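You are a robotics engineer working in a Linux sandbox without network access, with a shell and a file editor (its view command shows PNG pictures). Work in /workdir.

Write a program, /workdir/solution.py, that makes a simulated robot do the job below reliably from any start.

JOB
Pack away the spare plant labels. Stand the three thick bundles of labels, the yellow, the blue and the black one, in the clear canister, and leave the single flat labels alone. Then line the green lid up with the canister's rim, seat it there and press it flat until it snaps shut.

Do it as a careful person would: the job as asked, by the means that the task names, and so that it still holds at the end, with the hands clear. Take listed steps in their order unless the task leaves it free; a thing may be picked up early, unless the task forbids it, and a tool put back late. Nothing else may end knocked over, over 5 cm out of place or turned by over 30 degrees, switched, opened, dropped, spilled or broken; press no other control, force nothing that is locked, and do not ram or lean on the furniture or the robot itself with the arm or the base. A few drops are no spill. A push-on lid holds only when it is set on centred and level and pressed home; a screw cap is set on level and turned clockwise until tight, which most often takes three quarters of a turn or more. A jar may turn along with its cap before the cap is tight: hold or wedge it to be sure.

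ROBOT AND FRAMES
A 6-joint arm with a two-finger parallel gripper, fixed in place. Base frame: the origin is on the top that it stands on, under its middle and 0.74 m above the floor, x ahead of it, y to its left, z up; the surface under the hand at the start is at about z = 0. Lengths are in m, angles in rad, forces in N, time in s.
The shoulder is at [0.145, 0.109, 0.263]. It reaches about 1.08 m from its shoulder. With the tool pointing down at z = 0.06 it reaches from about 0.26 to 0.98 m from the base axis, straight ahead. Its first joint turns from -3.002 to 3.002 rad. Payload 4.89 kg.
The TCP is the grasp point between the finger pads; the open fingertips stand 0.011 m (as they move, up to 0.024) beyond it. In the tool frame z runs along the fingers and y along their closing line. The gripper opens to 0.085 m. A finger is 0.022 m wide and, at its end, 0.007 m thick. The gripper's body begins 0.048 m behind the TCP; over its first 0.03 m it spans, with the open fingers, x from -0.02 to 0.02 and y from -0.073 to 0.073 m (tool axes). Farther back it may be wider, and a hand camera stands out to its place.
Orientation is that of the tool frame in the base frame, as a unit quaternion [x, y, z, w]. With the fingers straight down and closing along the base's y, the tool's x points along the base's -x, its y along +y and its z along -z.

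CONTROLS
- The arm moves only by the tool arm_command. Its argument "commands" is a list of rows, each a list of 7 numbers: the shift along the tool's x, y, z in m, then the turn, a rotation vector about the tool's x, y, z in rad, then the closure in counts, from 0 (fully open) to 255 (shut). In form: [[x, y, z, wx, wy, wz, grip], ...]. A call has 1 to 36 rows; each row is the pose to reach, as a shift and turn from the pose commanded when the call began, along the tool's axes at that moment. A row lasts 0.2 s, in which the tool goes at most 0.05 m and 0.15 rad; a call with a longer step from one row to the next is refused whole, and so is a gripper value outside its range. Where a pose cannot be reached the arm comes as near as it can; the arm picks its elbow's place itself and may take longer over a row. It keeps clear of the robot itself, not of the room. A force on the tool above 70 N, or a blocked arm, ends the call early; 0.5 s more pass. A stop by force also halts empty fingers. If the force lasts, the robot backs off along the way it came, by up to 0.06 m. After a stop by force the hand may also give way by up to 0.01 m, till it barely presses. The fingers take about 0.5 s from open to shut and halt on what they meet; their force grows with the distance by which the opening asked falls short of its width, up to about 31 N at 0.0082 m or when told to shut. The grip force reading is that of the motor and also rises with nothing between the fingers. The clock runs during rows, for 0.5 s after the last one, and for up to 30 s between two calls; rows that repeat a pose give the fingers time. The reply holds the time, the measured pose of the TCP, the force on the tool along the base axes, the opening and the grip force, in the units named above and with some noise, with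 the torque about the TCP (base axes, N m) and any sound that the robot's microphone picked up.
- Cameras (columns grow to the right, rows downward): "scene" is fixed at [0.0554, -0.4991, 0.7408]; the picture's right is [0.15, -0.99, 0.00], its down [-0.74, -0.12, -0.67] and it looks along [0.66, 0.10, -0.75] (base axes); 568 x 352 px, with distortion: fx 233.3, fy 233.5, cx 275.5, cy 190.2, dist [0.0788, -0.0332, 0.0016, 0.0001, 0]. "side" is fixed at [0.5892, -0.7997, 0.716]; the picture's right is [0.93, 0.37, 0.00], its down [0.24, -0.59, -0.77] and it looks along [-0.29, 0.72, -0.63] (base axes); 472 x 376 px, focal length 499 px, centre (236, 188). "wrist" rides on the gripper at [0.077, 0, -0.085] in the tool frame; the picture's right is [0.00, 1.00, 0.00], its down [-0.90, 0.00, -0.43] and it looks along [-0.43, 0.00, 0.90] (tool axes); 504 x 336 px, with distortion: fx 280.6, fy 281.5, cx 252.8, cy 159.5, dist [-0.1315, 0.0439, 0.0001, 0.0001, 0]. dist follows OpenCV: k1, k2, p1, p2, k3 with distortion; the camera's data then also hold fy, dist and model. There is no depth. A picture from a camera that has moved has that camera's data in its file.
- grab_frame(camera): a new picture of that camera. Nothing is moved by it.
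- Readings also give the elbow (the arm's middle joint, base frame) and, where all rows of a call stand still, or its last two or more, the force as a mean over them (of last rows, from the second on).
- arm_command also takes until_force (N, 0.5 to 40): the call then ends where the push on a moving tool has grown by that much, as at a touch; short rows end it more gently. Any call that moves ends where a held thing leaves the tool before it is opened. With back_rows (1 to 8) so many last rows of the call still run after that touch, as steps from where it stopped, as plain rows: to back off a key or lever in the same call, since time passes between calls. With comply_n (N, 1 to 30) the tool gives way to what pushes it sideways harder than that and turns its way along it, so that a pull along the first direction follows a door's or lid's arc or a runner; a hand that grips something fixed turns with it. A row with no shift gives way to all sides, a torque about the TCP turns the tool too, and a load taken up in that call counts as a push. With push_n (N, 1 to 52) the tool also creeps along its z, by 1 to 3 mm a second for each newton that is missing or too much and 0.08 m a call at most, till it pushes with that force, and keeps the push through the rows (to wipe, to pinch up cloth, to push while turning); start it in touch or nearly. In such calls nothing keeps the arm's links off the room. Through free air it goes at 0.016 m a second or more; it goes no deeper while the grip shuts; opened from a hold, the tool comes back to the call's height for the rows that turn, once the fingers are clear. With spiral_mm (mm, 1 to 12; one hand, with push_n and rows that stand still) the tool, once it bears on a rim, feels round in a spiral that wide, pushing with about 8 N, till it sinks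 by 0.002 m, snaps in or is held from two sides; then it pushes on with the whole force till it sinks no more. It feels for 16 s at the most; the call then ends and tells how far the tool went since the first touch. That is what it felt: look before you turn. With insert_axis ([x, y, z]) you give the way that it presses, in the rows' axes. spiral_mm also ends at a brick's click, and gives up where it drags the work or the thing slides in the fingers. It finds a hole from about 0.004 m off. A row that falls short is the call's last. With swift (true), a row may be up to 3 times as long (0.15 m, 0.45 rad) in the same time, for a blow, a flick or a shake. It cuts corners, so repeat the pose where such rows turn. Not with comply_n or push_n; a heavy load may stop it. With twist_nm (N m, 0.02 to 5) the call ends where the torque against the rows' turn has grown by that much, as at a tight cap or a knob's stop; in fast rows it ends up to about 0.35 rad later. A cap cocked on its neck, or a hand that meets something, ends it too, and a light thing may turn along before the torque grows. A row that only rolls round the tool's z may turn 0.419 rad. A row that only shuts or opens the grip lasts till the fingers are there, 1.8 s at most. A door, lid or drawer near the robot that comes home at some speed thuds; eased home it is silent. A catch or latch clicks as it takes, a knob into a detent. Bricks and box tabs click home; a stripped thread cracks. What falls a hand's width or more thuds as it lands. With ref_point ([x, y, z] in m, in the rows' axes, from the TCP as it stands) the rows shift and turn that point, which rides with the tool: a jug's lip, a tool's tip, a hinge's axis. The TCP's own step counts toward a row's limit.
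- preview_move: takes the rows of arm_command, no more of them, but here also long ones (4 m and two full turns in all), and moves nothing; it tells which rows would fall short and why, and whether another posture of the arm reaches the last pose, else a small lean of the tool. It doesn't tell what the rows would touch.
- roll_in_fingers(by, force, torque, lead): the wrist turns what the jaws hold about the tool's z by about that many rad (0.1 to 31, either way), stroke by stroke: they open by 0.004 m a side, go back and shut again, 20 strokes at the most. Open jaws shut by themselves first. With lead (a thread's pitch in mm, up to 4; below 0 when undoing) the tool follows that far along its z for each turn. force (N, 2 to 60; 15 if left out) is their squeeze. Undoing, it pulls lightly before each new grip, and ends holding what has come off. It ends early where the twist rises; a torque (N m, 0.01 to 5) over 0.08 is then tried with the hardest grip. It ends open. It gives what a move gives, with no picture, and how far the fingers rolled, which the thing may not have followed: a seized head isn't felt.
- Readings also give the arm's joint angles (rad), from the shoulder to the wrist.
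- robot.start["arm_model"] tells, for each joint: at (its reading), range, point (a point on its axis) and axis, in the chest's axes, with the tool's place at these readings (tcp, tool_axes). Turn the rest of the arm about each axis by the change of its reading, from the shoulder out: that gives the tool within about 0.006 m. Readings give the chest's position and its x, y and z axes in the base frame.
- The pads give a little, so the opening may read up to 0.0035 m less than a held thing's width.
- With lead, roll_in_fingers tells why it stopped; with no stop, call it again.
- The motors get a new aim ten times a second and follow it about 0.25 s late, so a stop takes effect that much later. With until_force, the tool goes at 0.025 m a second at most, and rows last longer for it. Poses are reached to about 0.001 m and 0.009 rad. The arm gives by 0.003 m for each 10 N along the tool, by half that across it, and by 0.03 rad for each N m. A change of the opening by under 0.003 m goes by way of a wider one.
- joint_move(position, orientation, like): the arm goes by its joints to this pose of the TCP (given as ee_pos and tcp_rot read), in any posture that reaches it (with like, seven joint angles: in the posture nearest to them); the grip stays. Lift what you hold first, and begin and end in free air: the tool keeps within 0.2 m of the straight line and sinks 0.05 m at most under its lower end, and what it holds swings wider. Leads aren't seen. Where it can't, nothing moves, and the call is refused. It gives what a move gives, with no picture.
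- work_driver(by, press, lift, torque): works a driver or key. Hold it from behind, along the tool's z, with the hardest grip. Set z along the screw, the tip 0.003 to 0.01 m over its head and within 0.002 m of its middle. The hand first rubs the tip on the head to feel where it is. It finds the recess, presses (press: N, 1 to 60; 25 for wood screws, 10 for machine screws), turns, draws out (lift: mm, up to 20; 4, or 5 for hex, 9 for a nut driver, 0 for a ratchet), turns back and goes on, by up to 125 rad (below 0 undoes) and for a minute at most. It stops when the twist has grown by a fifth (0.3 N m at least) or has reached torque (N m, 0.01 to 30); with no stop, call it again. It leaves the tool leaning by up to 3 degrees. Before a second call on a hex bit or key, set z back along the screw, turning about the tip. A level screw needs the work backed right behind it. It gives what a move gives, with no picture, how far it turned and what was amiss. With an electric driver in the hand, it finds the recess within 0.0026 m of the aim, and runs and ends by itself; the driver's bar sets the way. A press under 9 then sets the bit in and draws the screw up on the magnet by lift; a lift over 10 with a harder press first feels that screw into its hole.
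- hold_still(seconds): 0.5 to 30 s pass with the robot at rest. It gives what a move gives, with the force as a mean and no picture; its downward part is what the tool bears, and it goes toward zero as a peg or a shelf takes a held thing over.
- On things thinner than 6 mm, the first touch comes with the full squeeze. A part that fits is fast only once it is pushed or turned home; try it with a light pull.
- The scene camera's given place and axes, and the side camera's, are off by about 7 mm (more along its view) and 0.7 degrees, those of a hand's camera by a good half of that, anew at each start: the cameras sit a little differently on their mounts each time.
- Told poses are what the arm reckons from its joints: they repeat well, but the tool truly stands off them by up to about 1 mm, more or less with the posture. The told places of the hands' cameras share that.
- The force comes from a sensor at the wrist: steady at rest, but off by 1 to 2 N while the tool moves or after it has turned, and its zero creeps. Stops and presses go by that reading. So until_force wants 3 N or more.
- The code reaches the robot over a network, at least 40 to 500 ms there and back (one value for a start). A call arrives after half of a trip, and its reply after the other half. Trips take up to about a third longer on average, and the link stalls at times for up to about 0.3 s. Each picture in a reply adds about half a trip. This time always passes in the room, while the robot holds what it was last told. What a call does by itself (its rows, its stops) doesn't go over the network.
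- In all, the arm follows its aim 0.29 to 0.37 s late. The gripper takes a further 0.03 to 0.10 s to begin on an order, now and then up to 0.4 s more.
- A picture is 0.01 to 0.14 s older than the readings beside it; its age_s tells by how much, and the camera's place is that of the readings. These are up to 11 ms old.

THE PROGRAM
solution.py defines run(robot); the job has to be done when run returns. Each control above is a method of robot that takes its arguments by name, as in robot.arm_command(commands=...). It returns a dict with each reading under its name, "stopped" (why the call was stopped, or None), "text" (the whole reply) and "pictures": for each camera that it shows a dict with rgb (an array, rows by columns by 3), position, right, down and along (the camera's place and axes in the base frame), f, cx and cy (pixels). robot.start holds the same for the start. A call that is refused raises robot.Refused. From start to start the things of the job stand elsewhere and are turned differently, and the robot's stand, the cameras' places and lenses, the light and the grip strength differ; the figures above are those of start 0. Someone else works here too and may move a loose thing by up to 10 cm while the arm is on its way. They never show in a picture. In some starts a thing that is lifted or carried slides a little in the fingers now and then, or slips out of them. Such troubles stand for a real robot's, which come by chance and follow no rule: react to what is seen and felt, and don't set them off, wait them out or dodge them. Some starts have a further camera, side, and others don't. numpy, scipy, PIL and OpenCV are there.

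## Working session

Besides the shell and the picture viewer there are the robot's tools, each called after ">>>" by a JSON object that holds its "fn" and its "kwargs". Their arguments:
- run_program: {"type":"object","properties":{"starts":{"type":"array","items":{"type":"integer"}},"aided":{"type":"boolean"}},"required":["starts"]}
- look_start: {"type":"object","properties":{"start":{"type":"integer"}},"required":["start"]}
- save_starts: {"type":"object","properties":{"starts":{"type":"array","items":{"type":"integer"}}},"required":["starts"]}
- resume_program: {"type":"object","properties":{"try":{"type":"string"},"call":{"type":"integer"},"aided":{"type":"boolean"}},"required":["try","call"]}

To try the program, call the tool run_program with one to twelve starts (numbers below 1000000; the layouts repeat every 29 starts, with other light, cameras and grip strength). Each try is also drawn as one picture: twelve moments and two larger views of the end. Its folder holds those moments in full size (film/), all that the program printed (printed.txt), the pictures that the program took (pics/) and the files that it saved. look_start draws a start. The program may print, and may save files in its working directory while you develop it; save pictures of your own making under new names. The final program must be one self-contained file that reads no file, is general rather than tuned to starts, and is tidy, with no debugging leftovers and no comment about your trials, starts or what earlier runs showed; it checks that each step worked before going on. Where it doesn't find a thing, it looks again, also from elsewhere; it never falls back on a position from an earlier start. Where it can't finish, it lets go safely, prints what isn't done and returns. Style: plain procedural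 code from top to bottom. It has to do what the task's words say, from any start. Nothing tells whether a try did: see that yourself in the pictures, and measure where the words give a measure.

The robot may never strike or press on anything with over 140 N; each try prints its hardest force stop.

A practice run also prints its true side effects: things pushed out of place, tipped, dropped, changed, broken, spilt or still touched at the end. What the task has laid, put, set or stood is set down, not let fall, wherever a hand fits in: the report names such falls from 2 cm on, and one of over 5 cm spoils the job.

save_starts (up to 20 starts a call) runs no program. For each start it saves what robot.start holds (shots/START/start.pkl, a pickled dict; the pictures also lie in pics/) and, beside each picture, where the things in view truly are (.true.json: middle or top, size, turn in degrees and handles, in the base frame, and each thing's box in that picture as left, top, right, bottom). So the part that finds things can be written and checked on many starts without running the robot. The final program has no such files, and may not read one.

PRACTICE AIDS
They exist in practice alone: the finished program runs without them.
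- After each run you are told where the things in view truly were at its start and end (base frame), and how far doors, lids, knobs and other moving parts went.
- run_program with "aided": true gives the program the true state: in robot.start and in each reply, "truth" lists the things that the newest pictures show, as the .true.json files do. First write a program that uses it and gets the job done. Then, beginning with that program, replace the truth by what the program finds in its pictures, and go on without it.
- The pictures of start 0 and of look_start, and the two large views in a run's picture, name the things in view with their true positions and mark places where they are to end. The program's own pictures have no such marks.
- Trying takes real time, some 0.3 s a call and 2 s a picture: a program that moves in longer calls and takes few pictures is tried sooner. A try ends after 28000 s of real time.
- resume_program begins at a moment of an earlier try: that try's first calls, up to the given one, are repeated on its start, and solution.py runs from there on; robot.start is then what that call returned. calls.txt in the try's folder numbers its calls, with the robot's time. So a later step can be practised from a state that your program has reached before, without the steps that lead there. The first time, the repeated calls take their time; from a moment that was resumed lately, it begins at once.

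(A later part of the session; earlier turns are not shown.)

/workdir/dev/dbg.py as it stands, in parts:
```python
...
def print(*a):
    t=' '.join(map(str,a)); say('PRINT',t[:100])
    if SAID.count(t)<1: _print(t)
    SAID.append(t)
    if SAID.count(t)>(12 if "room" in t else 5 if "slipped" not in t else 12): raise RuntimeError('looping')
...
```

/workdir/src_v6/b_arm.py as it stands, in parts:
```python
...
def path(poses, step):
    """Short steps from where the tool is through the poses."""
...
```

>>> {"fn": "run_program", "kwargs": {"starts": [1051,1052,1053,1054,1055,1056,1057,1058,1059,1060]}}

```text
start 1051: the program ran to its end; ended at 782 s after 346 calls; force stops 0; side effects: label tipped; label was pushed out of place; label is still touched; picture: runs/100_start1051/film.png
truly, at the start (base frame, m): bundle of plant labels middle [0.598, 0.162, 0.069], turned -124.0 degrees; label canister middle [0.415, -0.216, 0.092], turned 78.0 degrees; bundle of plant labels middle [0.312, -0.234, 0.069], turned 94.0 degrees; bundle of plant labels middle [0.257, -0.182, 0.069], turned -34.0 degrees; plant label middle [0.47, -0.115, 0.001], turned 178.0 degrees; plant label middle [0.466, -0.082, 0.001], turned -175.0 degrees; plant label middle [0.462, -0.049, 0.001], turned 178.0 degrees; plant label middle [0.458, -0.016, 0.001], turned -177.0 degrees; wooden dibber middle [0.66, -0.067, 0.007], turned -96.0 degrees
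truly, at the end (base frame, m): bundle of plant labels middle [0.453, -0.232, 0.073], turned 161.0 degrees; label canister middle [0.422, -0.219, 0.092], turned 71.0 degrees; bundle of plant labels middle [0.421, -0.219, 0.073], turned 162.0 degrees; bundle of plant labels middle [0.391, -0.209, 0.073], turned -20.0 degrees; canister lid middle [0.422, -0.219, 0.179], turned 71.0 degrees; plant label middle [0.466, -0.082, 0.001], turned -175.0 degrees; plant label middle [0.462, -0.049, 0.001], turned 178.0 degrees; seed packet middle [0.371, -0.388, 0.001], turned -4.0 degrees; plant label middle [0.458, -0.016, 0.001], turned -177.0 degrees
truly, parts that move: soil blocker plunger slides from 0 (shut) to 53 (open) mm: -0 at the start, -0 to -0 on the way, -0 at the end; plant mister trigger turns from 0 (shut) to 20 (open) degrees: -0 at the start, -0 to -0 on the way, -0 at the end
the yellow bundle slipped out
the yellow bundle slipped out
Done: the three bundles stand in the canister, and its lid has snapped shut.

start 1052: the program ran to its end; ended at 493 s after 263 calls; force stops 0; side effects: none; picture: runs/100_start1052/film.png
truly, at the start (base frame, m): bundle of plant labels middle [0.727, -0.137, 0.069], turned -163.0 degrees; label canister middle [0.319, -0.325, 0.092], turned -18.0 degrees; bundle of plant labels middle [0.229, -0.226, 0.069], turned -98.0 degrees; bundle of plant labels middle [0.39, -0.064, 0.069], turned -52.0 degrees
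truly, at the end (base frame, m): bundle of plant labels middle [0.33, -0.295, 0.073], turned 71.0 degrees; label canister middle [0.319, -0.325, 0.092], turned -19.0 degrees; bundle of plant labels middle [0.32, -0.325, 0.073], turned -109.0 degrees; bundle of plant labels middle [0.31, -0.355, 0.073], turned -110.0 degrees; canister lid middle [0.319, -0.325, 0.18], turned 162.0 degrees; plant label middle [0.392, -0.272, 0.001], turned 133.0 degrees; plant label middle [0.413, -0.246, 0.001], turned 140.0 degrees; plant label middle [0.433, -0.22, 0.001], turned 133.0 degrees; plant label middle [0.454, -0.194, 0.001], turned 138.0 degrees; seed packet middle [0.129, -0.395, 0.001], turned -49.0 degrees
truly, parts that move: plant mister trigger turns from 0 (shut) to 20 (open) degrees: -0 at the start, -0 to -0 on the way, -0 at the end; soil blocker plunger slides from 0 (shut) to 53 (open) mm: -0 at the start, -0 to -0 on the way, -0 at the end
the yellow bundle slipped out
Done: the three bundles stand in the canister, and its lid has snapped shut.

start 1053: the program ran to its end; ended at 460 s after 271 calls; force stops 0; side effects: none; picture: runs/100_start1053/film.png
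truly, at the start (base frame, m): bundle of plant labels middle [0.48, -0.387, 0.069], turned 40.0 degrees; label canister middle [0.244, -0.499, 0.092], turned 24.0 degrees; bundle of plant labels middle [0.269, -0.372, 0.069], turned -138.0 degrees; bundle of plant labels middle [0.465, -0.015, 0.069], turned -146.0 degrees; soil block middle [0.115, -0.618, 0.026], turned 131.0 degrees; soil block middle [0.154, -0.663, 0.026], turned 130.0 degrees; seed packet middle [0.129, -0.395, 0.001], turned -49.0 degrees; soil block middle [0.189, -0.703, 0.026], turned 132.0 degrees
truly, at the end (base frame, m): bundle of plant labels middle [0.256, -0.528, 0.073], turned -66.0 degrees; label canister middle [0.244, -0.499, 0.092], turned 24.0 degrees; bundle of plant labels middle [0.243, -0.501, 0.073], turned -66.0 degrees; bundle of plant labels middle [0.231, -0.472, 0.073], turned 114.0 degrees; canister lid middle [0.243, -0.499, 0.18], turned 25.0 degrees; soil block middle [0.115, -0.618, 0.026], turned 131.0 degrees; soil block middle [0.154, -0.663, 0.026], turned 130.0 degrees; seed packet middle [0.129, -0.395, 0.001], turned -49.0 degrees; soil block middle [0.189, -0.703, 0.026], turned 132.0 degrees; soil block middle [0.078, -0.649, 0.026], turned 131.0 degrees; soil block middle [0.117, -0.694, 0.026], turned 132.0 degrees; soil block middle [0.225, -0.744, 0.026], turned 131.0 degrees; soil block middle [0.153, -0.735, 0.026], turned 131.0 degrees; garden marker middle [0.487, -0.567, 0.009], turned 131.0 degrees; soil block middle [0.04, -0.679, 0.026], turned 131.0 degrees; soil block middle [0.08, -0.725, 0.026], turned 130.0 degrees
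truly, parts that move: plant mister trigger turns from 0 (shut) to 20 (open) degrees: -0 at the start, -0 to -0 on the way, -0 at the end
Done: the three bundles stand in the canister, and its lid has snapped shut.

start 1054: the program ran to its end; ended at 792 s after 418 calls; force stops 0; side effects: none; picture: runs/100_start1054/film.png
truly, at the start (base frame, m): bundle of plant labels middle [0.542, -0.27, 0.069], turned 124.0 degrees; label canister middle [0.261, -0.578, 0.092], turned -167.0 degrees; bundle of plant labels middle [0.192, -0.493, 0.069], turned -131.0 degrees; bundle of plant labels middle [0.369, -0.126, 0.069], turned -21.0 degrees; plant label middle [0.378, -0.281, 0.001], turned 140.0 degrees; plant label middle [0.398, -0.255, 0.001], turned 133.0 degrees; plant label middle [0.357, -0.308, 0.001], turned 133.0 degrees; plant label middle [0.419, -0.229, 0.001], turned 138.0 degrees; wooden dibber middle [0.525, -0.408, 0.007], turned -141.0 degrees
truly, at the end (base frame, m): bundle of plant labels middle [0.267, -0.61, 0.073], turned 104.0 degrees; label canister middle [0.261, -0.578, 0.092], turned -167.0 degrees; bundle of plant labels middle [0.261, -0.584, 0.073], turned 103.0 degrees; bundle of plant labels middle [0.253, -0.549, 0.073], turned 103.0 degrees; canister lid middle [0.261, -0.578, 0.179], turned -167.0 degrees; soil block middle [0.119, -0.698, 0.026], turned 130.0 degrees; soil block middle [0.154, -0.739, 0.026], turned 132.0 degrees; soil block middle [0.079, -0.653, 0.026], turned 131.0 degrees; soil block middle [0.189, -0.78, 0.026], turned 131.0 degrees; garden marker middle [0.452, -0.602, 0.009], turned 131.0 degrees; soil block middle [0.082, -0.729, 0.026], turned 132.0 degrees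; soil block middle [0.117, -0.77, 0.026], turned 131.0 degrees; soil block middle [0.043, -0.684, 0.026], turned 131.0 degrees; seed packet middle [0.405, -0.75, 0.02], turned 140.0 degrees; soil block middle [0.152, -0.81, 0.026], turned 132.0 degrees; marker cap middle [0.493, -0.567, 0.01], turned 131.0 degrees
truly, parts that move: plant mister trigger turns from 0 (shut) to 20 (open) degrees: -0 at the start, -0 to -0 on the way, -0 at the end; seed packet flap turns from 0 (shut) to 180 (open) degrees: 0 at the start, 0 to 0 on the way, 0 at the end; soil blocker plunger slides from 0 (shut) to 53 (open) mm: -0 at the start, -0 to -0 on the way, -0 at the end
the blue bundle slipped out
the black bundle slipped out
Done: the three bundles stand in the canister, and its lid has snapped shut.

start 1055: the program ran to its end; ended at 696 s after 397 calls; force stops 0; side effects: none; picture: runs/100_start1055/film.png
truly, at the start (base frame, m): bundle of plant labels middle [0.745, -0.127, 0.069], turned 1.0 degrees; label canister middle [0.367, -0.491, 0.092], turned 44.0 degrees; bundle of plant labels middle [0.347, -0.374, 0.069], turned 133.0 degrees; bundle of plant labels middle [0.557, -0.226, 0.069], turned -93.0 degrees
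truly, at the end (base frame, m): bundle of plant labels middle [0.389, -0.513, 0.073], turned -46.0 degrees; label canister middle [0.367, -0.492, 0.092], turned 44.0 degrees; bundle of plant labels middle [0.367, -0.492, 0.073], turned 134.0 degrees; bundle of plant labels middle [0.347, -0.47, 0.073], turned -46.0 degrees; canister lid middle [0.367, -0.492, 0.179], turned -137.0 degrees; garden marker middle [0.487, -0.567, 0.009], turned 131.0 degrees; marker cap middle [0.528, -0.532, 0.01], turned 131.0 degrees; seed packet middle [0.441, -0.715, 0.02], turned 140.0 degrees; plant label middle [0.392, -0.272, 0.001], turned 133.0 degrees; wooden dibber middle [0.56, -0.373, 0.007], turned -141.0 degrees; soil block middle [0.154, -0.663, 0.026], turned 130.0 degrees; soil block middle [0.189, -0.703, 0.026], turned 132.0 degrees
truly, parts that move: plant mister trigger turns from 0 (shut) to 20 (open) degrees: -0 at the start, -0 to -0 on the way, -0 at the end
the blue bundle slipped out
the blue bundle slipped out
the blue bundle slipped out
the blue bundle slipped out
Done: the three bundles stand in the canister, and its lid has snapped shut.

start 1056: the program ran to its end; ended at 604 s after 293 calls; force stops 0; side effects: none; picture: runs/100_start1056/film.png
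truly, at the start (base frame, m): bundle of plant labels middle [0.613, -0.141, 0.069], turned 144.0 degrees; label canister middle [0.609, -0.252, 0.092], turned -154.0 degrees; bundle of plant labels middle [0.3, -0.176, 0.069], turned 154.0 degrees; bundle of plant labels middle [0.348, -0.093, 0.069], turned -41.0 degrees
truly, at the end (base frame, m): bundle of plant labels middle [0.622, -0.281, 0.073], turned 115.0 degrees; label canister middle [0.61, -0.253, 0.092], turned -154.0 degrees; bundle of plant labels middle [0.61, -0.252, 0.073], turned 116.0 degrees; bundle of plant labels middle [0.594, -0.225, 0.073], turned -64.0 degrees; canister lid middle [0.61, -0.253, 0.179], turned -155.0 degrees; garden marker middle [0.745, -0.257, 0.009], turned 176.0 degrees; marker cap middle [0.749, -0.203, 0.01], turned 176.0 degrees; wooden dibber middle [0.66, -0.067, 0.007], turned -96.0 degrees; plant label middle [0.47, -0.115, 0.001], turned 178.0 degrees; plant label middle [0.466, -0.082, 0.001], turned -175.0 degrees; seed packet middle [0.817, -0.394, 0.02], turned -175.0 degrees
truly, parts that move: soil blocker plunger slides from 0 (shut) to 53 (open) mm: -0 at the start, -0 to -0 on the way, -0 at the end; plant mister trigger turns from 0 (shut) to 20 (open) degrees: -0 at the start, -0 to -0 on the way, -0 at the end
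Done: the three bundles stand in the canister, and its lid has snapped shut.

start 1057: the program ran to its end; ended at 427 s after 238 calls; force stops 0; side effects: none; picture: runs/100_start1057/film.png
truly, at the start (base frame, m): bundle of plant labels middle [0.55, -0.344, 0.069], turned 91.0 degrees; label canister middle [0.279, -0.41, 0.092], turned 39.0 degrees; bundle of plant labels middle [0.154, -0.273, 0.069], turned 29.0 degrees; bundle of plant labels middle [0.405, -0.136, 0.069], turned 64.0 degrees
truly, at the end (base frame, m): bundle of plant labels middle [0.299, -0.435, 0.073], turned 128.0 degrees; label canister middle [0.279, -0.41, 0.092], turned 39.0 degrees; bundle of plant labels middle [0.278, -0.412, 0.073], turned 128.0 degrees; bundle of plant labels middle [0.259, -0.385, 0.073], turned -50.0 degrees; canister lid middle [0.279, -0.41, 0.179], turned 39.0 degrees; plant label middle [0.322, -0.343, 0.001], turned 133.0 degrees; plant label middle [0.342, -0.317, 0.001], turned 140.0 degrees; plant label middle [0.363, -0.291, 0.001], turned 133.0 degrees; plant label middle [0.383, -0.264, 0.001], turned 138.0 degrees; wooden dibber middle [0.49, -0.443, 0.007], turned -141.0 degrees; seed packet middle [0.059, -0.466, 0.001], turned -49.0 degrees
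truly, parts that move: plant mister trigger turns from 0 (shut) to 20 (open) degrees: -0 at the start, -0 to -0 on the way, -0 at the end; soil blocker plunger slides from 0 (shut) to 53 (open) mm: -0 at the start, -0 to -0 on the way, -0 at the end
Done: the three bundles stand in the canister, and its lid has snapped shut.

start 1058: the program ran to its end; ended at 702 s after 375 calls; force stops 0; side effects: none; picture: runs/100_start1058/film.png
truly, at the start (base frame, m): bundle of plant labels middle [0.683, -0.294, 0.069], turned 90.0 degrees; label canister middle [0.369, -0.547, 0.092], turned -126.0 degrees; bundle of plant labels middle [0.197, -0.501, 0.069], turned 167.0 degrees; bundle of plant labels middle [0.291, -0.236, 0.069], turned 175.0 degrees
truly, at the end (base frame, m): bundle of plant labels middle [0.393, -0.566, 0.073], turned 145.0 degrees; label canister middle [0.369, -0.548, 0.092], turned -125.0 degrees; bundle of plant labels middle [0.368, -0.547, 0.073], turned 145.0 degrees; bundle of plant labels middle [0.345, -0.528, 0.073], turned 144.0 degrees; canister lid middle [0.369, -0.548, 0.179], turned -125.0 degrees; marker cap middle [0.457, -0.603, 0.01], turned 131.0 degrees; wooden dibber middle [0.49, -0.443, 0.007], turned -141.0 degrees; plant label middle [0.322, -0.343, 0.001], turned 133.0 degrees; seed packet middle [0.37, -0.786, 0.02], turned 140.0 degrees; plant label middle [0.342, -0.317, 0.001], turned 140.0 degrees
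truly, parts that move: plant mister trigger turns from 0 (shut) to 20 (open) degrees: -0 at the start, -0 to -0 on the way, -0 at the end
the yellow bundle slipped out
the yellow bundle slipped out
the black bundle slipped out
Done: the three bundles stand in the canister, and its lid has snapped shut.

start 1059: the program ran to its end; ended at 513 s after 241 calls; force stops 0; side effects: none; picture: runs/100_start1059/film.png
truly, at the start (base frame, m): bundle of plant labels middle [0.455, -0.091, 0.069], turned 151.0 degrees; label canister middle [0.45, -0.435, 0.092], turned 26.0 degrees; bundle of plant labels middle [0.31, -0.267, 0.069], turned -28.0 degrees; bundle of plant labels middle [0.571, -0.221, 0.069], turned -10.0 degrees; canister lid middle [0.594, -0.042, 0.014], turned 135.0 degrees
truly, at the end (base frame, m): bundle of plant labels middle [0.467, -0.46, 0.073], turned 115.0 degrees; label canister middle [0.453, -0.435, 0.092], turned 25.0 degrees; bundle of plant labels middle [0.453, -0.432, 0.073], turned -65.0 degrees; bundle of plant labels middle [0.441, -0.406, 0.073], turned -65.0 degrees; canister lid middle [0.453, -0.435, 0.18], turned 25.0 degrees; marker cap middle [0.528, -0.532, 0.01], turned 131.0 degrees; wooden dibber middle [0.56, -0.373, 0.007], turned -141.0 degrees; garden marker middle [0.487, -0.567, 0.009], turned 131.0 degrees; plant label middle [0.392, -0.272, 0.001], turned 133.0 degrees; plant label middle [0.413, -0.246, 0.001], turned 140.0 degrees; plant label middle [0.433, -0.22, 0.001], turned 133.0 degrees; plant label middle [0.454, -0.194, 0.001], turned 138.0 degrees
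truly, parts that move: plant mister trigger turns from 0 (shut) to 20 (open) degrees: -0 at the start, -0 to -0 on the way, -0 at the end
Done: the three bundles stand in the canister, and its lid has snapped shut.

start 1060: the program ran to its end; ended at 484 s after 246 calls; force stops 0; side effects: none; picture: runs/100_start1060/film.png
truly, at the start (base frame, m): bundle of plant labels middle [0.646, -0.484, 0.069], turned -41.0 degrees; label canister middle [0.306, -0.528, 0.092], turned -148.0 degrees; bundle of plant labels middle [0.33, -0.386, 0.069], turned 156.0 degrees; bundle of plant labels middle [0.332, -0.18, 0.069], turned -65.0 degrees; plant label middle [0.454, -0.194, 0.001], turned 138.0 degrees; plant label middle [0.433, -0.22, 0.001], turned 133.0 degrees; canister lid middle [0.594, -0.042, 0.014], turned 135.0 degrees; plant label middle [0.413, -0.246, 0.001], turned 140.0 degrees
truly, at the end (base frame, m): bundle of plant labels middle [0.321, -0.553, 0.073], turned -57.0 degrees; label canister middle [0.305, -0.529, 0.092], turned -147.0 degrees; bundle of plant labels middle [0.304, -0.528, 0.073], turned 122.0 degrees; bundle of plant labels middle [0.288, -0.505, 0.073], turned -57.0 degrees; canister lid middle [0.305, -0.529, 0.18], turned -146.0 degrees; soil block middle [0.154, -0.663, 0.026], turned 130.0 degrees; soil block middle [0.189, -0.703, 0.026], turned 132.0 degrees; soil block middle [0.115, -0.618, 0.026], turned 131.0 degrees; garden marker middle [0.487, -0.567, 0.009], turned 131.0 degrees; soil block middle [0.225, -0.744, 0.026], turned 131.0 degrees; marker cap middle [0.528, -0.532, 0.01], turned 131.0 degrees; soil block middle [0.117, -0.694, 0.026], turned 132.0 degrees; seed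 packet middle [0.441, -0.715, 0.02], turned 140.0 degrees; soil block middle [0.153, -0.735, 0.026], turned 131.0 degrees; soil block middle [0.078, -0.649, 0.026], turned 131.0 degrees; seed packet middle [0.129, -0.395, 0.001], turned -49.0 degrees
truly, parts that move: plant mister trigger turns from 0 (shut) to 20 (open) degrees: -0 at the start, -0 to -0 on the way, -0 at the end
Done: the three bundles stand in the canister, and its lid has snapped shut.
```

```bash
cd /workdir && md5sum solution.py clean_v6.py && cat src/*.py | md5sum && ls runs/100_start1051 && cat runs/100_start1051/printed.txt && ls runs/100_start1051/pics | head -100 && cat runs/100_start1051/calls.txt | head -150
```

```text
de6f45d05788321f004b62c9e1f63344  solution.py
de6f45d05788321f004b62c9e1f63344  clean_v6.py
de6f45d05788321f004b62c9e1f63344  -
calls.txt
film
film.png
pics
printed.txt
solution.py
the yellow bundle slipped out
the yellow bundle slipped out
Done: the three bundles stand in the canister, and its lid has snapped shut.
000_scene.json
000_scene.png
000_side.json
000_side.png
000_wrist.json
000_wrist.png
005_wrist.json
005_wrist.png
008_wrist.json
008_wrist.png
012_wrist.json
012_wrist.png
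016_wrist.json
016_wrist.png
019_wrist.json
019_wrist.png
023_wrist.json
023_wrist.png
027_wrist.json
027_wrist.png
032_wrist.json
032_wrist.png
036_wrist.json
036_wrist.png
039_wrist.json
039_wrist.png
043_wrist.json
043_wrist.png
047_wrist.json
047_wrist.png
050_wrist.json
050_wrist.png
054_wrist.json
054_wrist.png
061_wrist.json
061_wrist.png
069_wrist.json
069_wrist.png
077_wrist.json
077_wrist.png
085_wrist.json
085_wrist.png
089_wrist.json
089_wrist.png
098_wrist.json
098_wrist.png
103_wrist.json
103_wrist.png
107_wrist.json
107_wrist.png
115_wrist.json
115_wrist.png
118_wrist.json
118_wrist.png
129_wrist.json
129_wrist.png
134_wrist.json
134_wrist.png
138_wrist.json
138_wrist.png
145_wrist.json
145_wrist.png
149_wrist.json
149_wrist.png
164_wrist.json
164_wrist.png
168_wrist.json
168_wrist.png
173_wrist.json
173_wrist.png
180_wrist.json
180_wrist.png
183_wrist.json
183_wrist.png
189_wrist.json
189_wrist.png
197_wrist.json
197_wrist.png
203_wrist.json
203_wrist.png
207_wrist.json
207_wrist.png
212_wrist.json
212_wrist.png
220_wrist.json
220_wrist.png
227_wrist.json
227_wrist.png
230_wrist.json
230_wrist.png
242_wrist.json
242_wrist.png
247_wrist.json
247_wrist.png
251_wrist.json
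251_wrist.png
257_wrist.json
257_wrist.png
261_wrist.json
261_wrist.png
1 1.8 s joint_move
2 3.9 s joint_move
3 5.2 s arm_command
4 5.6 s grab_frame
5 7.7 s joint_move
6 9.2 s arm_command
7 9.7 s grab_frame
8 12.6 s joint_move
9 15.0 s arm_command
10 15.4 s grab_frame
11 17.6 s joint_move
12 19.1 s arm_command
13 19.6 s grab_frame
14 21.8 s joint_move
15 23.2 s arm_command
16 23.7 s grab_frame
17 25.9 s joint_move
18 27.2 s arm_command
19 27.7 s grab_frame
20 30.8 s joint_move
21 32.1 s arm_command
22 32.6 s grab_frame
23 36.0 s joint_move
24 39.0 s joint_move
25 41.3 s arm_command
26 41.7 s grab_frame
27 43.9 s joint_move
28 45.2 s arm_command
29 45.6 s grab_frame
30 47.9 s joint_move
31 49.3 s arm_command
32 49.8 s grab_frame
33 51.9 s joint_move
34 53.5 s arm_command
35 53.9 s grab_frame
36 56.3 s joint_move
37 57.7 s arm_command
38 58.2 s grab_frame
39 60.3 s joint_move
40 61.7 s arm_command
41 62.1 s grab_frame
42 64.2 s joint_move
43 65.7 s arm_command
44 66.2 s grab_frame
45 75.7 s joint_move
46 77.9 s joint_move
47 80.0 s arm_command
48 81.5 s arm_command
49 81.9 s grab_frame
50 84.3 s arm_command
51 87.1 s joint_move
52 89.8 s joint_move
53 92.0 s arm_command
54 93.4 s arm_command
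55 93.8 s grab_frame
56 96.3 s arm_command
57 98.8 s joint_move
58 101.4 s joint_move
59 103.7 s arm_command
60 105.2 s arm_command
61 105.6 s grab_frame
62 120.9 s arm_command
63 123.1 s arm_command
64 126.2 s joint_move
65 128.5 s arm_command
66 129.9 s arm_command
67 130.4 s grab_frame
68 135.4 s arm_command
69 136.8 s arm_command
70 137.3 s grab_frame
71 141.0 s arm_command
72 143.2 s arm_command
73 150.6 s arm_command
74 153.3 s joint_move
75 156.1 s joint_move
76 157.6 s arm_command
77 158.1 s grab_frame
78 160.9 s joint_move
79 163.5 s joint_move
80 164.8 s arm_command
81 165.3 s grab_frame
82 168.1 s joint_move
83 170.6 s joint_move
84 171.9 s arm_command
85 172.4 s grab_frame
86 175.7 s arm_command
87 178.4 s joint_move
88 181.2 s joint_move
89 184.4 s arm_command
90 185.8 s arm_command
91 186.2 s grab_frame
92 191.3 s arm_command
93 192.7 s arm_command
94 193.2 s grab_frame
95 197.0 s arm_command
96 199.1 s arm_command
97 204.6 s arm_command
98 206.7 s arm_command
99 210.2 s arm_command
100 212.8 s joint_move
101 215.3 s joint_move
102 216.7 s arm_command
103 217.1 s grab_frame
104 219.8 s joint_move
105 222.4 s joint_move
106 223.7 s arm_command
107 224.2 s grab_frame
108 226.9 s joint_move
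109 229.4 s joint_move
110 230.9 s arm_command
111 231.5 s grab_frame
112 234.7 s arm_command
113 237.4 s joint_move
114 240.2 s joint_move
115 243.5 s arm_command
116 244.8 s arm_command
117 245.3 s grab_frame
118 250.3 s arm_command
119 251.7 s arm_command
120 252.1 s grab_frame
121 255.8 s arm_command
122 258.1 s arm_command
123 269.0 s arm_command
124 271.2 s arm_command
125 274.8 s arm_command
126 277.0 s arm_command
127 279.2 s arm_command
128 283.0 s arm_command
129 286.0 s joint_move
130 289.0 s joint_move
131 292.1 s joint_move
132 293.5 s arm_command
133 294.1 s grab_frame
134 297.0 s joint_move
135 299.7 s joint_move
136 301.0 s arm_command
137 301.5 s grab_frame
138 304.2 s joint_move
139 306.8 s joint_move
140 308.1 s arm_command
141 308.6 s grab_frame
142 311.4 s arm_command
143 314.1 s joint_move
144 316.7 s joint_move
145 319.1 s arm_command
146 320.4 s arm_command
147 320.9 s grab_frame
148 325.9 s arm_command
149 327.4 s arm_command
150 327.9 s grab_frame
```

View /workdir/runs/100_start1051/film.png

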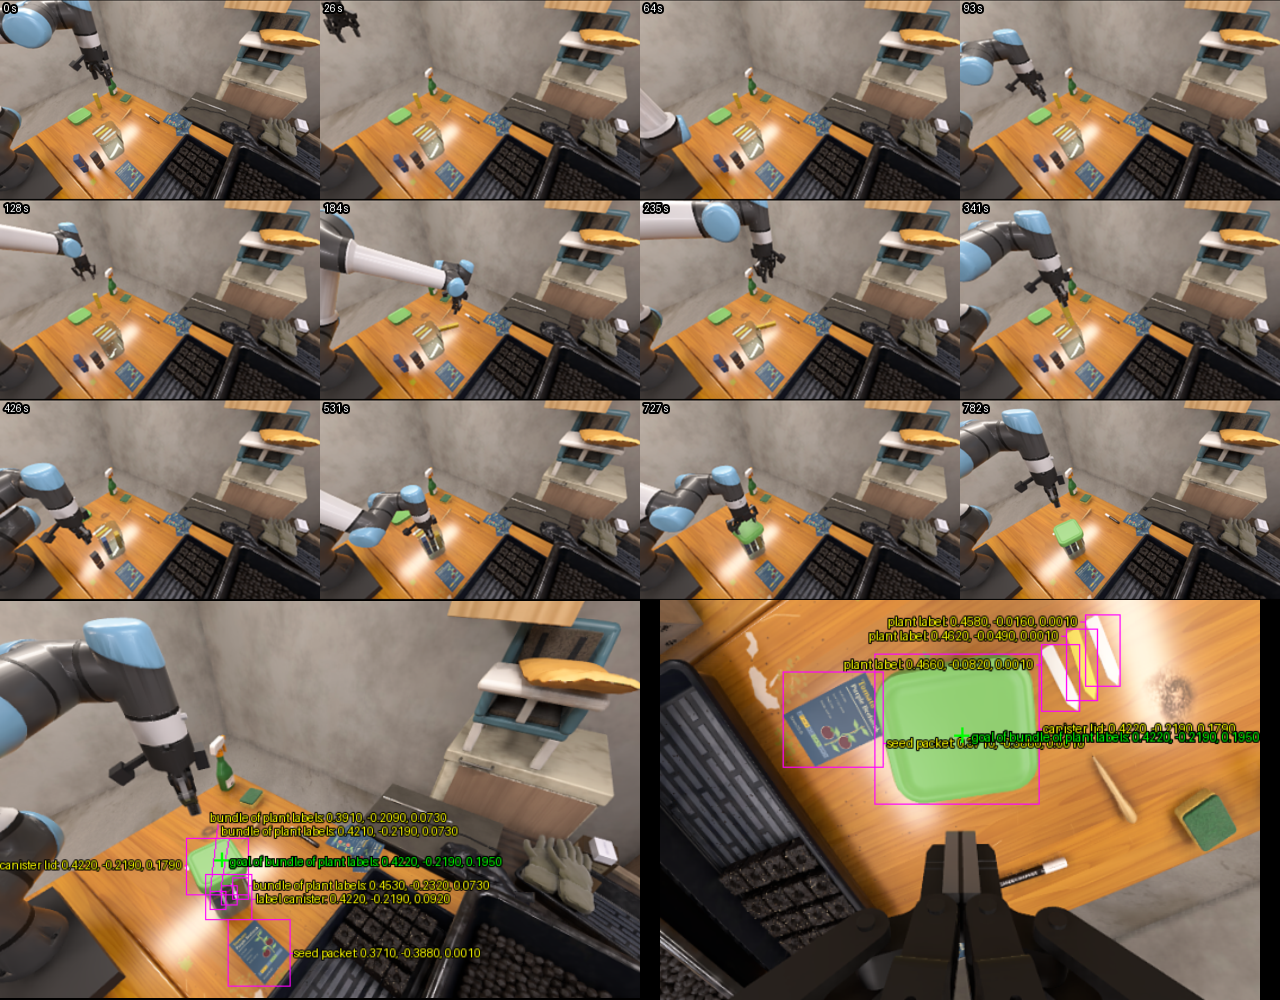

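```bash
cd /workdir && cat src/h_bundles.py
```

```text
# ---------------------------------------------------------------- the bundles

OPENING = 0.046                   # of the jaws round a bundle
TOP_GRIP = 0.025                  # the most of a standing bundle's top that they can cover in the canister
ROW_END = 0.031                   # the bundles stand in a row across it, the outer two this far from its middle
GRASP_LIMITS = (14, 22, 22)       # for each round: a bundle that is hemmed in waits until the others are packed


def is_standing(pose):
    return abs(pose[1][2, 2]) > 0.9


def is_packed(name):
    return bool(name in S.things and in_canister(name) and is_standing(S.things[name]))


def grasps(name, pose):
    """Tool poses that take a bundle, each with a price for the work that it leaves to do.

    Only a straight hold across the wide side of its top fits into the canister.
    In there, the hand keeps as far from the wall as the open jaws allow."""
    (middle, axes), inside = pose, in_canister(name, pose)
    for k, sign in ((0, 1), (0, -1), (1, 1), (1, -1)):
        across = sign * axes[:, k]
        if abs(across[2]) > 0.6:
            continue
        down = unit(across * across[2] - UP)
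        if is_standing(pose):
            head = axes[:, 2] * np.sign(axes[2, 2])
            ways = [(0, TOP_GRIP, 3 - 3 * k), (0, 0.014, 4.5 - 3 * k)]
            ways += [(0, 0.008, 6 - 3 * k)] if inside else [(0.45, 0.028, 4), (-0.45, 0.028, 4)]
        else:
            head = np.cross(down, across)
            ways = [(0.7, 0.06, 6), (0.35, 0.065, 6.5), (0, 0.069, 7), (0.7, 0.02, 8), (0, 0.02, 9), (0, 0.118, 9)]
        for lean, depth, price in ways:
            along, tips = turn(lean * across) @ down, middle + head * (BUNDLE[2] / 2 - depth)
            if inside:
                tips += across * np.clip((S.last["canister"][0] - middle) @ across, -0.005, 0.005)
            if not is_standing(pose):
                tips[2] = max(tips[2] - 0.009, 0.004) + FINGER / 2 * np.sin(lean)
            yield (tips - TIP * along, np.column_stack([np.cross(across, along), across, along])), price


def wall_effort(grasp):
    """0 if the part of the hand that reaches into the canister is clear of its walls."""
    hand = placed(hand_cloud(OPENING), grasp)
    inside = hand[hand[:, 2] < CANISTER[2] - 0.002] * [1, 1, 0] + CANISTER[2] / 2 * UP
    return 1000 * (gaps(inside, "canister", S.last["canister"]) + 0.005).max(initial=0)


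def best_grasp(name, pose):
    """The cost of the best way to take a bundle that has this pose, and the tool's pose for it.

    A way that was tried in vain costs more."""
    options = []
    for grasp, price in grasps(name, pose):
        way = [shifted(grasp, [0, 0, -back]) for back in (0.0, 0.03, 0.07, 0.14)]
        way.append(over(*way[-1]))
        if in_canister(name, pose):
            cost = price + effort(way, OPENING, [name, "canister"]) + wall_effort(grasp)
        else:
            cost = price + effort(way, OPENING, [name])
        cost += sum(2 for p, R in S.tried if np.linalg.norm(p - grasp[0]) < 0.006 and np.trace(R.T @ grasp[1]) > 2.9)
        if cost < np.inf:
            options.append((cost + 0.1 * abs(posture(*grasp)[5]), grasp))
    return min(options, key=first, default=(np.inf, None))


def pick_bundle(name, limit):
    """Take a bundle, if that costs no more than the limit, checking its place twice on the way down."""
    def change(option):
        p, R = within(grasp, option[0])
        return np.linalg.norm(p) + 0.1 * np.linalg.norm(turn_vector(R))

    cost, grasp = best_grasp(name, locate(name))
    if cost > limit:
        raise Trouble(f"there is no room to take the {name} bundle")
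    S.tried.append(grasp)
    set_grip(OPENING)
    travel(*shifted(grasp, [0, 0, -0.14]))
    for back in (0.055, 0.0):
        if not confirm(name, [look()]):
            raise Trouble(f"the {name} bundle is not where it was")
        grasp = min(grasps(name, S.things[name]), key=change)[0]
        if move(shifted(grasp, [0, 0, -back]), step=0.01, until_force=10):
            raise Trouble(f"the hand met something on its way to the {name} bundle")
    take(name, 0.021, 0.035)
    S.tried.clear()


def fits_canister():
    return abs(S.hold[1][1, 1]) > 0.95 and abs(S.hold[1][2, 2]) > 0.99


def carry(p, R):
    """Take the held bundle to a pose slowly, and no higher than what is in the way asks."""
    route = [forward(q)[:2] for q in waypoints(p, R, 0.12)]
    load = [placed(box_corners(-BUNDLE / 2 - 0.015, BUNDLE / 2 + 0.015), S.hold)]
    z = max(tool_pose()[0][2] + 0.03, p[2])
    while z < TRAVEL_Z and effort([(at_height(place, z), axes) for place, axes in route], 0.05, load=load) > 1:
        z += 0.025
    move(*[(at_height(place, z), axes) for place, axes in route], (p, R))


def stand_on_table():
    """Set the held bundle down where it is easy to take again: upright if the hold allows it, else flat."""
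    name, (offset, axes), options = S.held, S.hold, []
    spots = free_spots(tool_pose()[0])
    for size, up in zip(np.tile(BUNDLE, 2), np.vstack([axes.T, -axes.T])):
        if abs(up[1]) > 0.5 or up[2] > 0.2:
            continue
        for (spot, price), yaw in product(spots, np.arange(0, 2 * np.pi, np.pi / 4)):
            R = turn_onto(pointing_down(yaw) @ up, UP) @ pointing_down(yaw)
            pose = at_height(spot, size / 2) - R @ offset, R
            cost = price + effort([pose, shifted(pose, [0, 0, -0.05]), over(*pose)], OPENING)
            if cost < np.inf:
                options.append((cost + 0.4 * np.abs(posture(*pose) - joints()).sum() + 2 * (size < 0.1), pose))
    if not options:
        raise Trouble("there is no free spot on the table")
    easiest = sorted(options, key=first)[:20]
    options = [(cost + best_grasp(name, out_of(pose, S.hold))[0], pose) for cost, pose in easiest]
    p, R = min(options, key=first)[1]
    carry(p + 0.03 * UP, R)
    move((p - 0.008 * UP, R), step=0.003, until_force=5)
    release(OPENING)
    move(shifted(tool_pose(), [0, 0, -0.05]), step=0.015)
    S.things.pop(name)


def row_frame():
    """The canister's foot, with x across its narrow way."""
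    p, R = S.last["canister"]
    return at_height(p, FLOOR_Z), R @ turn(UP * np.pi / 2)


def gap_in_row(name, x):
    """How far a bundle at this place along the row would stay from the named one."""
    p, R = within(row_frame(), S.last[name])
    return abs(x - p[0]) - (np.abs(R[0]) @ BUNDLE + BUNDLE[0]) / 2


def room_in_row(x):
    return min((gap_in_row(name, x) for name in BUNDLES if in_canister(name)), default=ROW_END)


def next_slot():
    """The place along the row that is farthest from the other bundles: first the two ends, last the middle."""
    return max(np.linspace(-ROW_END, ROW_END, 63), key=room_in_row)


def in_the_way():
    """The bundle that stands so far from its end of the row that no further one fits in, or None."""
    if room_in_row(next_slot()) > 0.002:
        return None
    return min(filter(in_canister, BUNDLES), key=lambda name: gap_in_row(name, 0))


def put_in_canister():
    """Lower the held bundle into the next place of the row until it stands, and let go."""
    def hand(z, yaw):
        p, R = out_of(row_frame(), (np.array([next_slot(), 0, z]), pointing_down(yaw)))
        return p - R @ (S.hold[0] * [1, 0, 1]) + BUNDLE[2] / 2 * UP, R

    def turning(yaw):
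        qs = [posture(*hand(z, yaw)) for z in (0.0, CANISTER[2] + 0.05)]
        return strain(qs) + 0.1 * abs(qs[1][5] - joints()[5]) if strain(qs) < np.inf else np.inf

    name, before, yaw = S.held, S.things["canister"][0], min((0, np.pi), key=turning)
    carry(*hand(CANISTER[2] + 0.05, yaw))
    if not confirm("canister", [look_past_load()]) or np.linalg.norm(S.things["canister"][0] - before) > 0.008:
        S.things.pop("canister", None)
        raise Trouble("the canister is not where it was")
    move(hand(CANISTER[2] + 0.03, yaw))
    if move(hand(0.035, yaw), step=0.01, until_force=8):
        raise Trouble("the bundle met something in the canister")
    move(hand(-0.004, yaw), step=0.003, until_force=5)
    release(0.037)
    note(name, (at_height(S.things[name][0], FLOOR_Z + BUNDLE[2] / 2), row_frame()[1]))
    move((at_height(tool_pose()[0], 0.3), tool_pose()[1]), step=0.02)
    view = look()
    for other in ("canister", *filter(in_canister, BUNDLES)):
        confirm(other, [view])


def pack(name, limit):
    """One step towards standing a bundle in the canister. Returns whether it stands there."""
    locate("canister")
    if S.held and fits_canister():
        put_in_canister()
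    elif S.held:
        stand_on_table()
    elif locate(name) and not is_packed(name):
        pick_bundle(in_the_way() or name, limit)
    return is_packed(name)
```

```bash
cd /workdir && sed -n 150,330p runs/100_start1051/calls.txt | awk '{printf "%s:%s:%s  ", $1,$2,substr($4,1,4)}'; echo; python3 - <<'E'
from PIL import Image, ImageDraw
import glob,os
fs=sorted(glob.glob('runs/100_start1051/pics/*_wrist.png'))
print([os.path.basename(f)[:3] for f in fs])
def sheet(sel,name):
    W,H=504,336
    cols=3; rows=(len(sel)+2)//3
    im=Image.new('RGB',(W*cols,H*rows))
    for i,f in enumerate(sel):
        a=Image.open(f).convert('RGB'); d=ImageDraw.Draw(a); d.text((4,4),os.path.basename(f),fill=(0,255,0))
        im.paste(a,((i%cols)*W,(i//cols)*H))
    im.save(name)
sheet(fs[15:27],'out/a1051_1.png')
sheet(fs[27:39],'out/a1051_2.png')
sheet(fs[39:],'out/a1051_3.png')
E
```

```text
150:327.9:grab  151:331.7:arm_  152:333.8:arm_  153:341.0:arm_  154:342.4:arm_  155:343.1:grab  156:345.0:arm_  157:353.6:arm_  158:355.9:arm_  159:358.1:arm_  160:360.8:arm_  161:362.2:arm_  162:362.7:grab  163:365.3:arm_  164:367.4:arm_  165:369.3:join  166:371.7:arm_  167:373.1:arm_  168:373.5:grab  169:378.5:arm_  170:379.9:arm_  171:380.5:grab  172:384.3:arm_  173:386.5:arm_  174:391.7:arm_  175:393.1:arm_  176:393.6:grab  177:395.4:arm_  178:404.0:arm_  179:407.9:arm_  180:410.1:arm_  181:413.3:arm_  182:414.7:arm_  183:415.1:grab  184:417.7:arm_  185:419.9:arm_  186:422.1:join  187:424.4:arm_  188:425.8:arm_  189:426.3:grab  190:431.3:arm_  191:432.6:arm_  192:433.1:grab  193:436.9:arm_  194:439.3:arm_  195:450.7:arm_  196:453.9:arm_  197:456.1:arm_  198:458.3:arm_  199:461.3:arm_  200:464.7:join  201:468.0:join  202:469.4:arm_  203:469.8:grab  204:472.7:join  205:475.3:join  206:476.7:arm_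  207:477.1:grab  208:479.8:join  209:482.3:join  210:483.7:arm_  211:484.2:grab  212:487.0:arm_  213:489.8:join  214:492.4:join  215:494.8:arm_  216:496.2:arm_  217:496.7:grab  218:501.8:arm_  219:503.1:arm_  220:503.6:grab  221:507.3:arm_  222:509.6:arm_  223:514.4:arm_  224:515.7:arm_  225:516.3:grab  226:518.1:arm_  227:526.7:arm_  228:530.5:arm_  229:532.6:arm_  230:535.7:arm_  231:537.0:arm_  232:537.5:grab  233:545.5:arm_  234:547.7:arm_  235:550.0:join  236:552.2:join  237:555.3:arm_  238:556.7:arm_  239:557.2:grab  240:559.4:arm_  241:562.0:arm_  242:564.5:arm_  243:566.4:arm_  244:573.0:arm_  245:574.7:arm_  246:577.0:arm_  247:578.4:arm_  248:578.9:grab  249:582.4:arm_  250:585.3:arm_  251:587.6:join  252:589.7:join  253:593.7:arm_  254:595.0:arm_  255:595.6:grab  256:599.3:arm_  257:601.5:arm_  258:605.6:arm_  259:608.4:join  260:610.4:join  261:613.2:arm_  262:614.6:arm_  263:615.1:grab  264:617.1:arm_  265:618.5:arm_  266:618.9:grab  267:620.9:arm_  268:624.5:arm_  269:626.8:arm_  270:629.8:arm_  271:632.1:arm_  272:634.6:arm_  273:636.7:join  274:639.0:join  275:640.4:arm_  276:640.9:grab  277:643.8:join  278:646.5:join  279:648.0:arm_  280:648.5:grab  281:651.3:join  282:653.8:join  283:655.2:arm_  284:655.6:grab  285:658.1:arm_  286:661.2:join  287:664.3:join  288:665.8:arm_  289:667.2:arm_  290:667.6:grab  291:669.8:arm_  292:672.3:arm_  293:674.7:arm_  294:676.6:arm_  295:679.8:arm_  296:681.6:arm_  297:683.6:arm_  298:686.0:arm_  299:688.7:join  300:690.1:arm_  301:690.6:grab  302:693.5:join  303:696.2:join  304:697.6:arm_  305:698.0:grab  306:700.8:join  307:703.4:join  308:704.8:arm_  309:705.3:grab  310:707.7:arm_  311:710.9:join  312:714.1:join  313:715.8:arm_  314:717.2:arm_  315:717.7:grab  316:719.8:arm_  317:722.4:arm_  318:724.8:arm_  319:726.8:arm_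  320:730.0:arm_  321:731.7:arm_  322:733.6:arm_  323:736.1:arm_  324:738.3:join  325:739.7:arm_  326:740.2:grab  327:743.1:join  328:745.8:join  329:747.2:arm_  330:747.8:grab  
['000', '005', '008', '012', '016', '019', '023', '027', '032', '036', '039', '043', '047', '050', '054', '061', '069', '077', '085', '089', '098', '103', '107', '115', '118', '129', '134', '138', '145', '149', '164', '168', '173', '180', '183', '189', '197', '203', '207', '212', '220', '227', '230', '242', '247', '251', '257', '261', '266', '274', '281', '291', '299', '307', '310', '321', '325', '330', '336', '348', '352', '356', '362', '374', '378', '382', '389']
```

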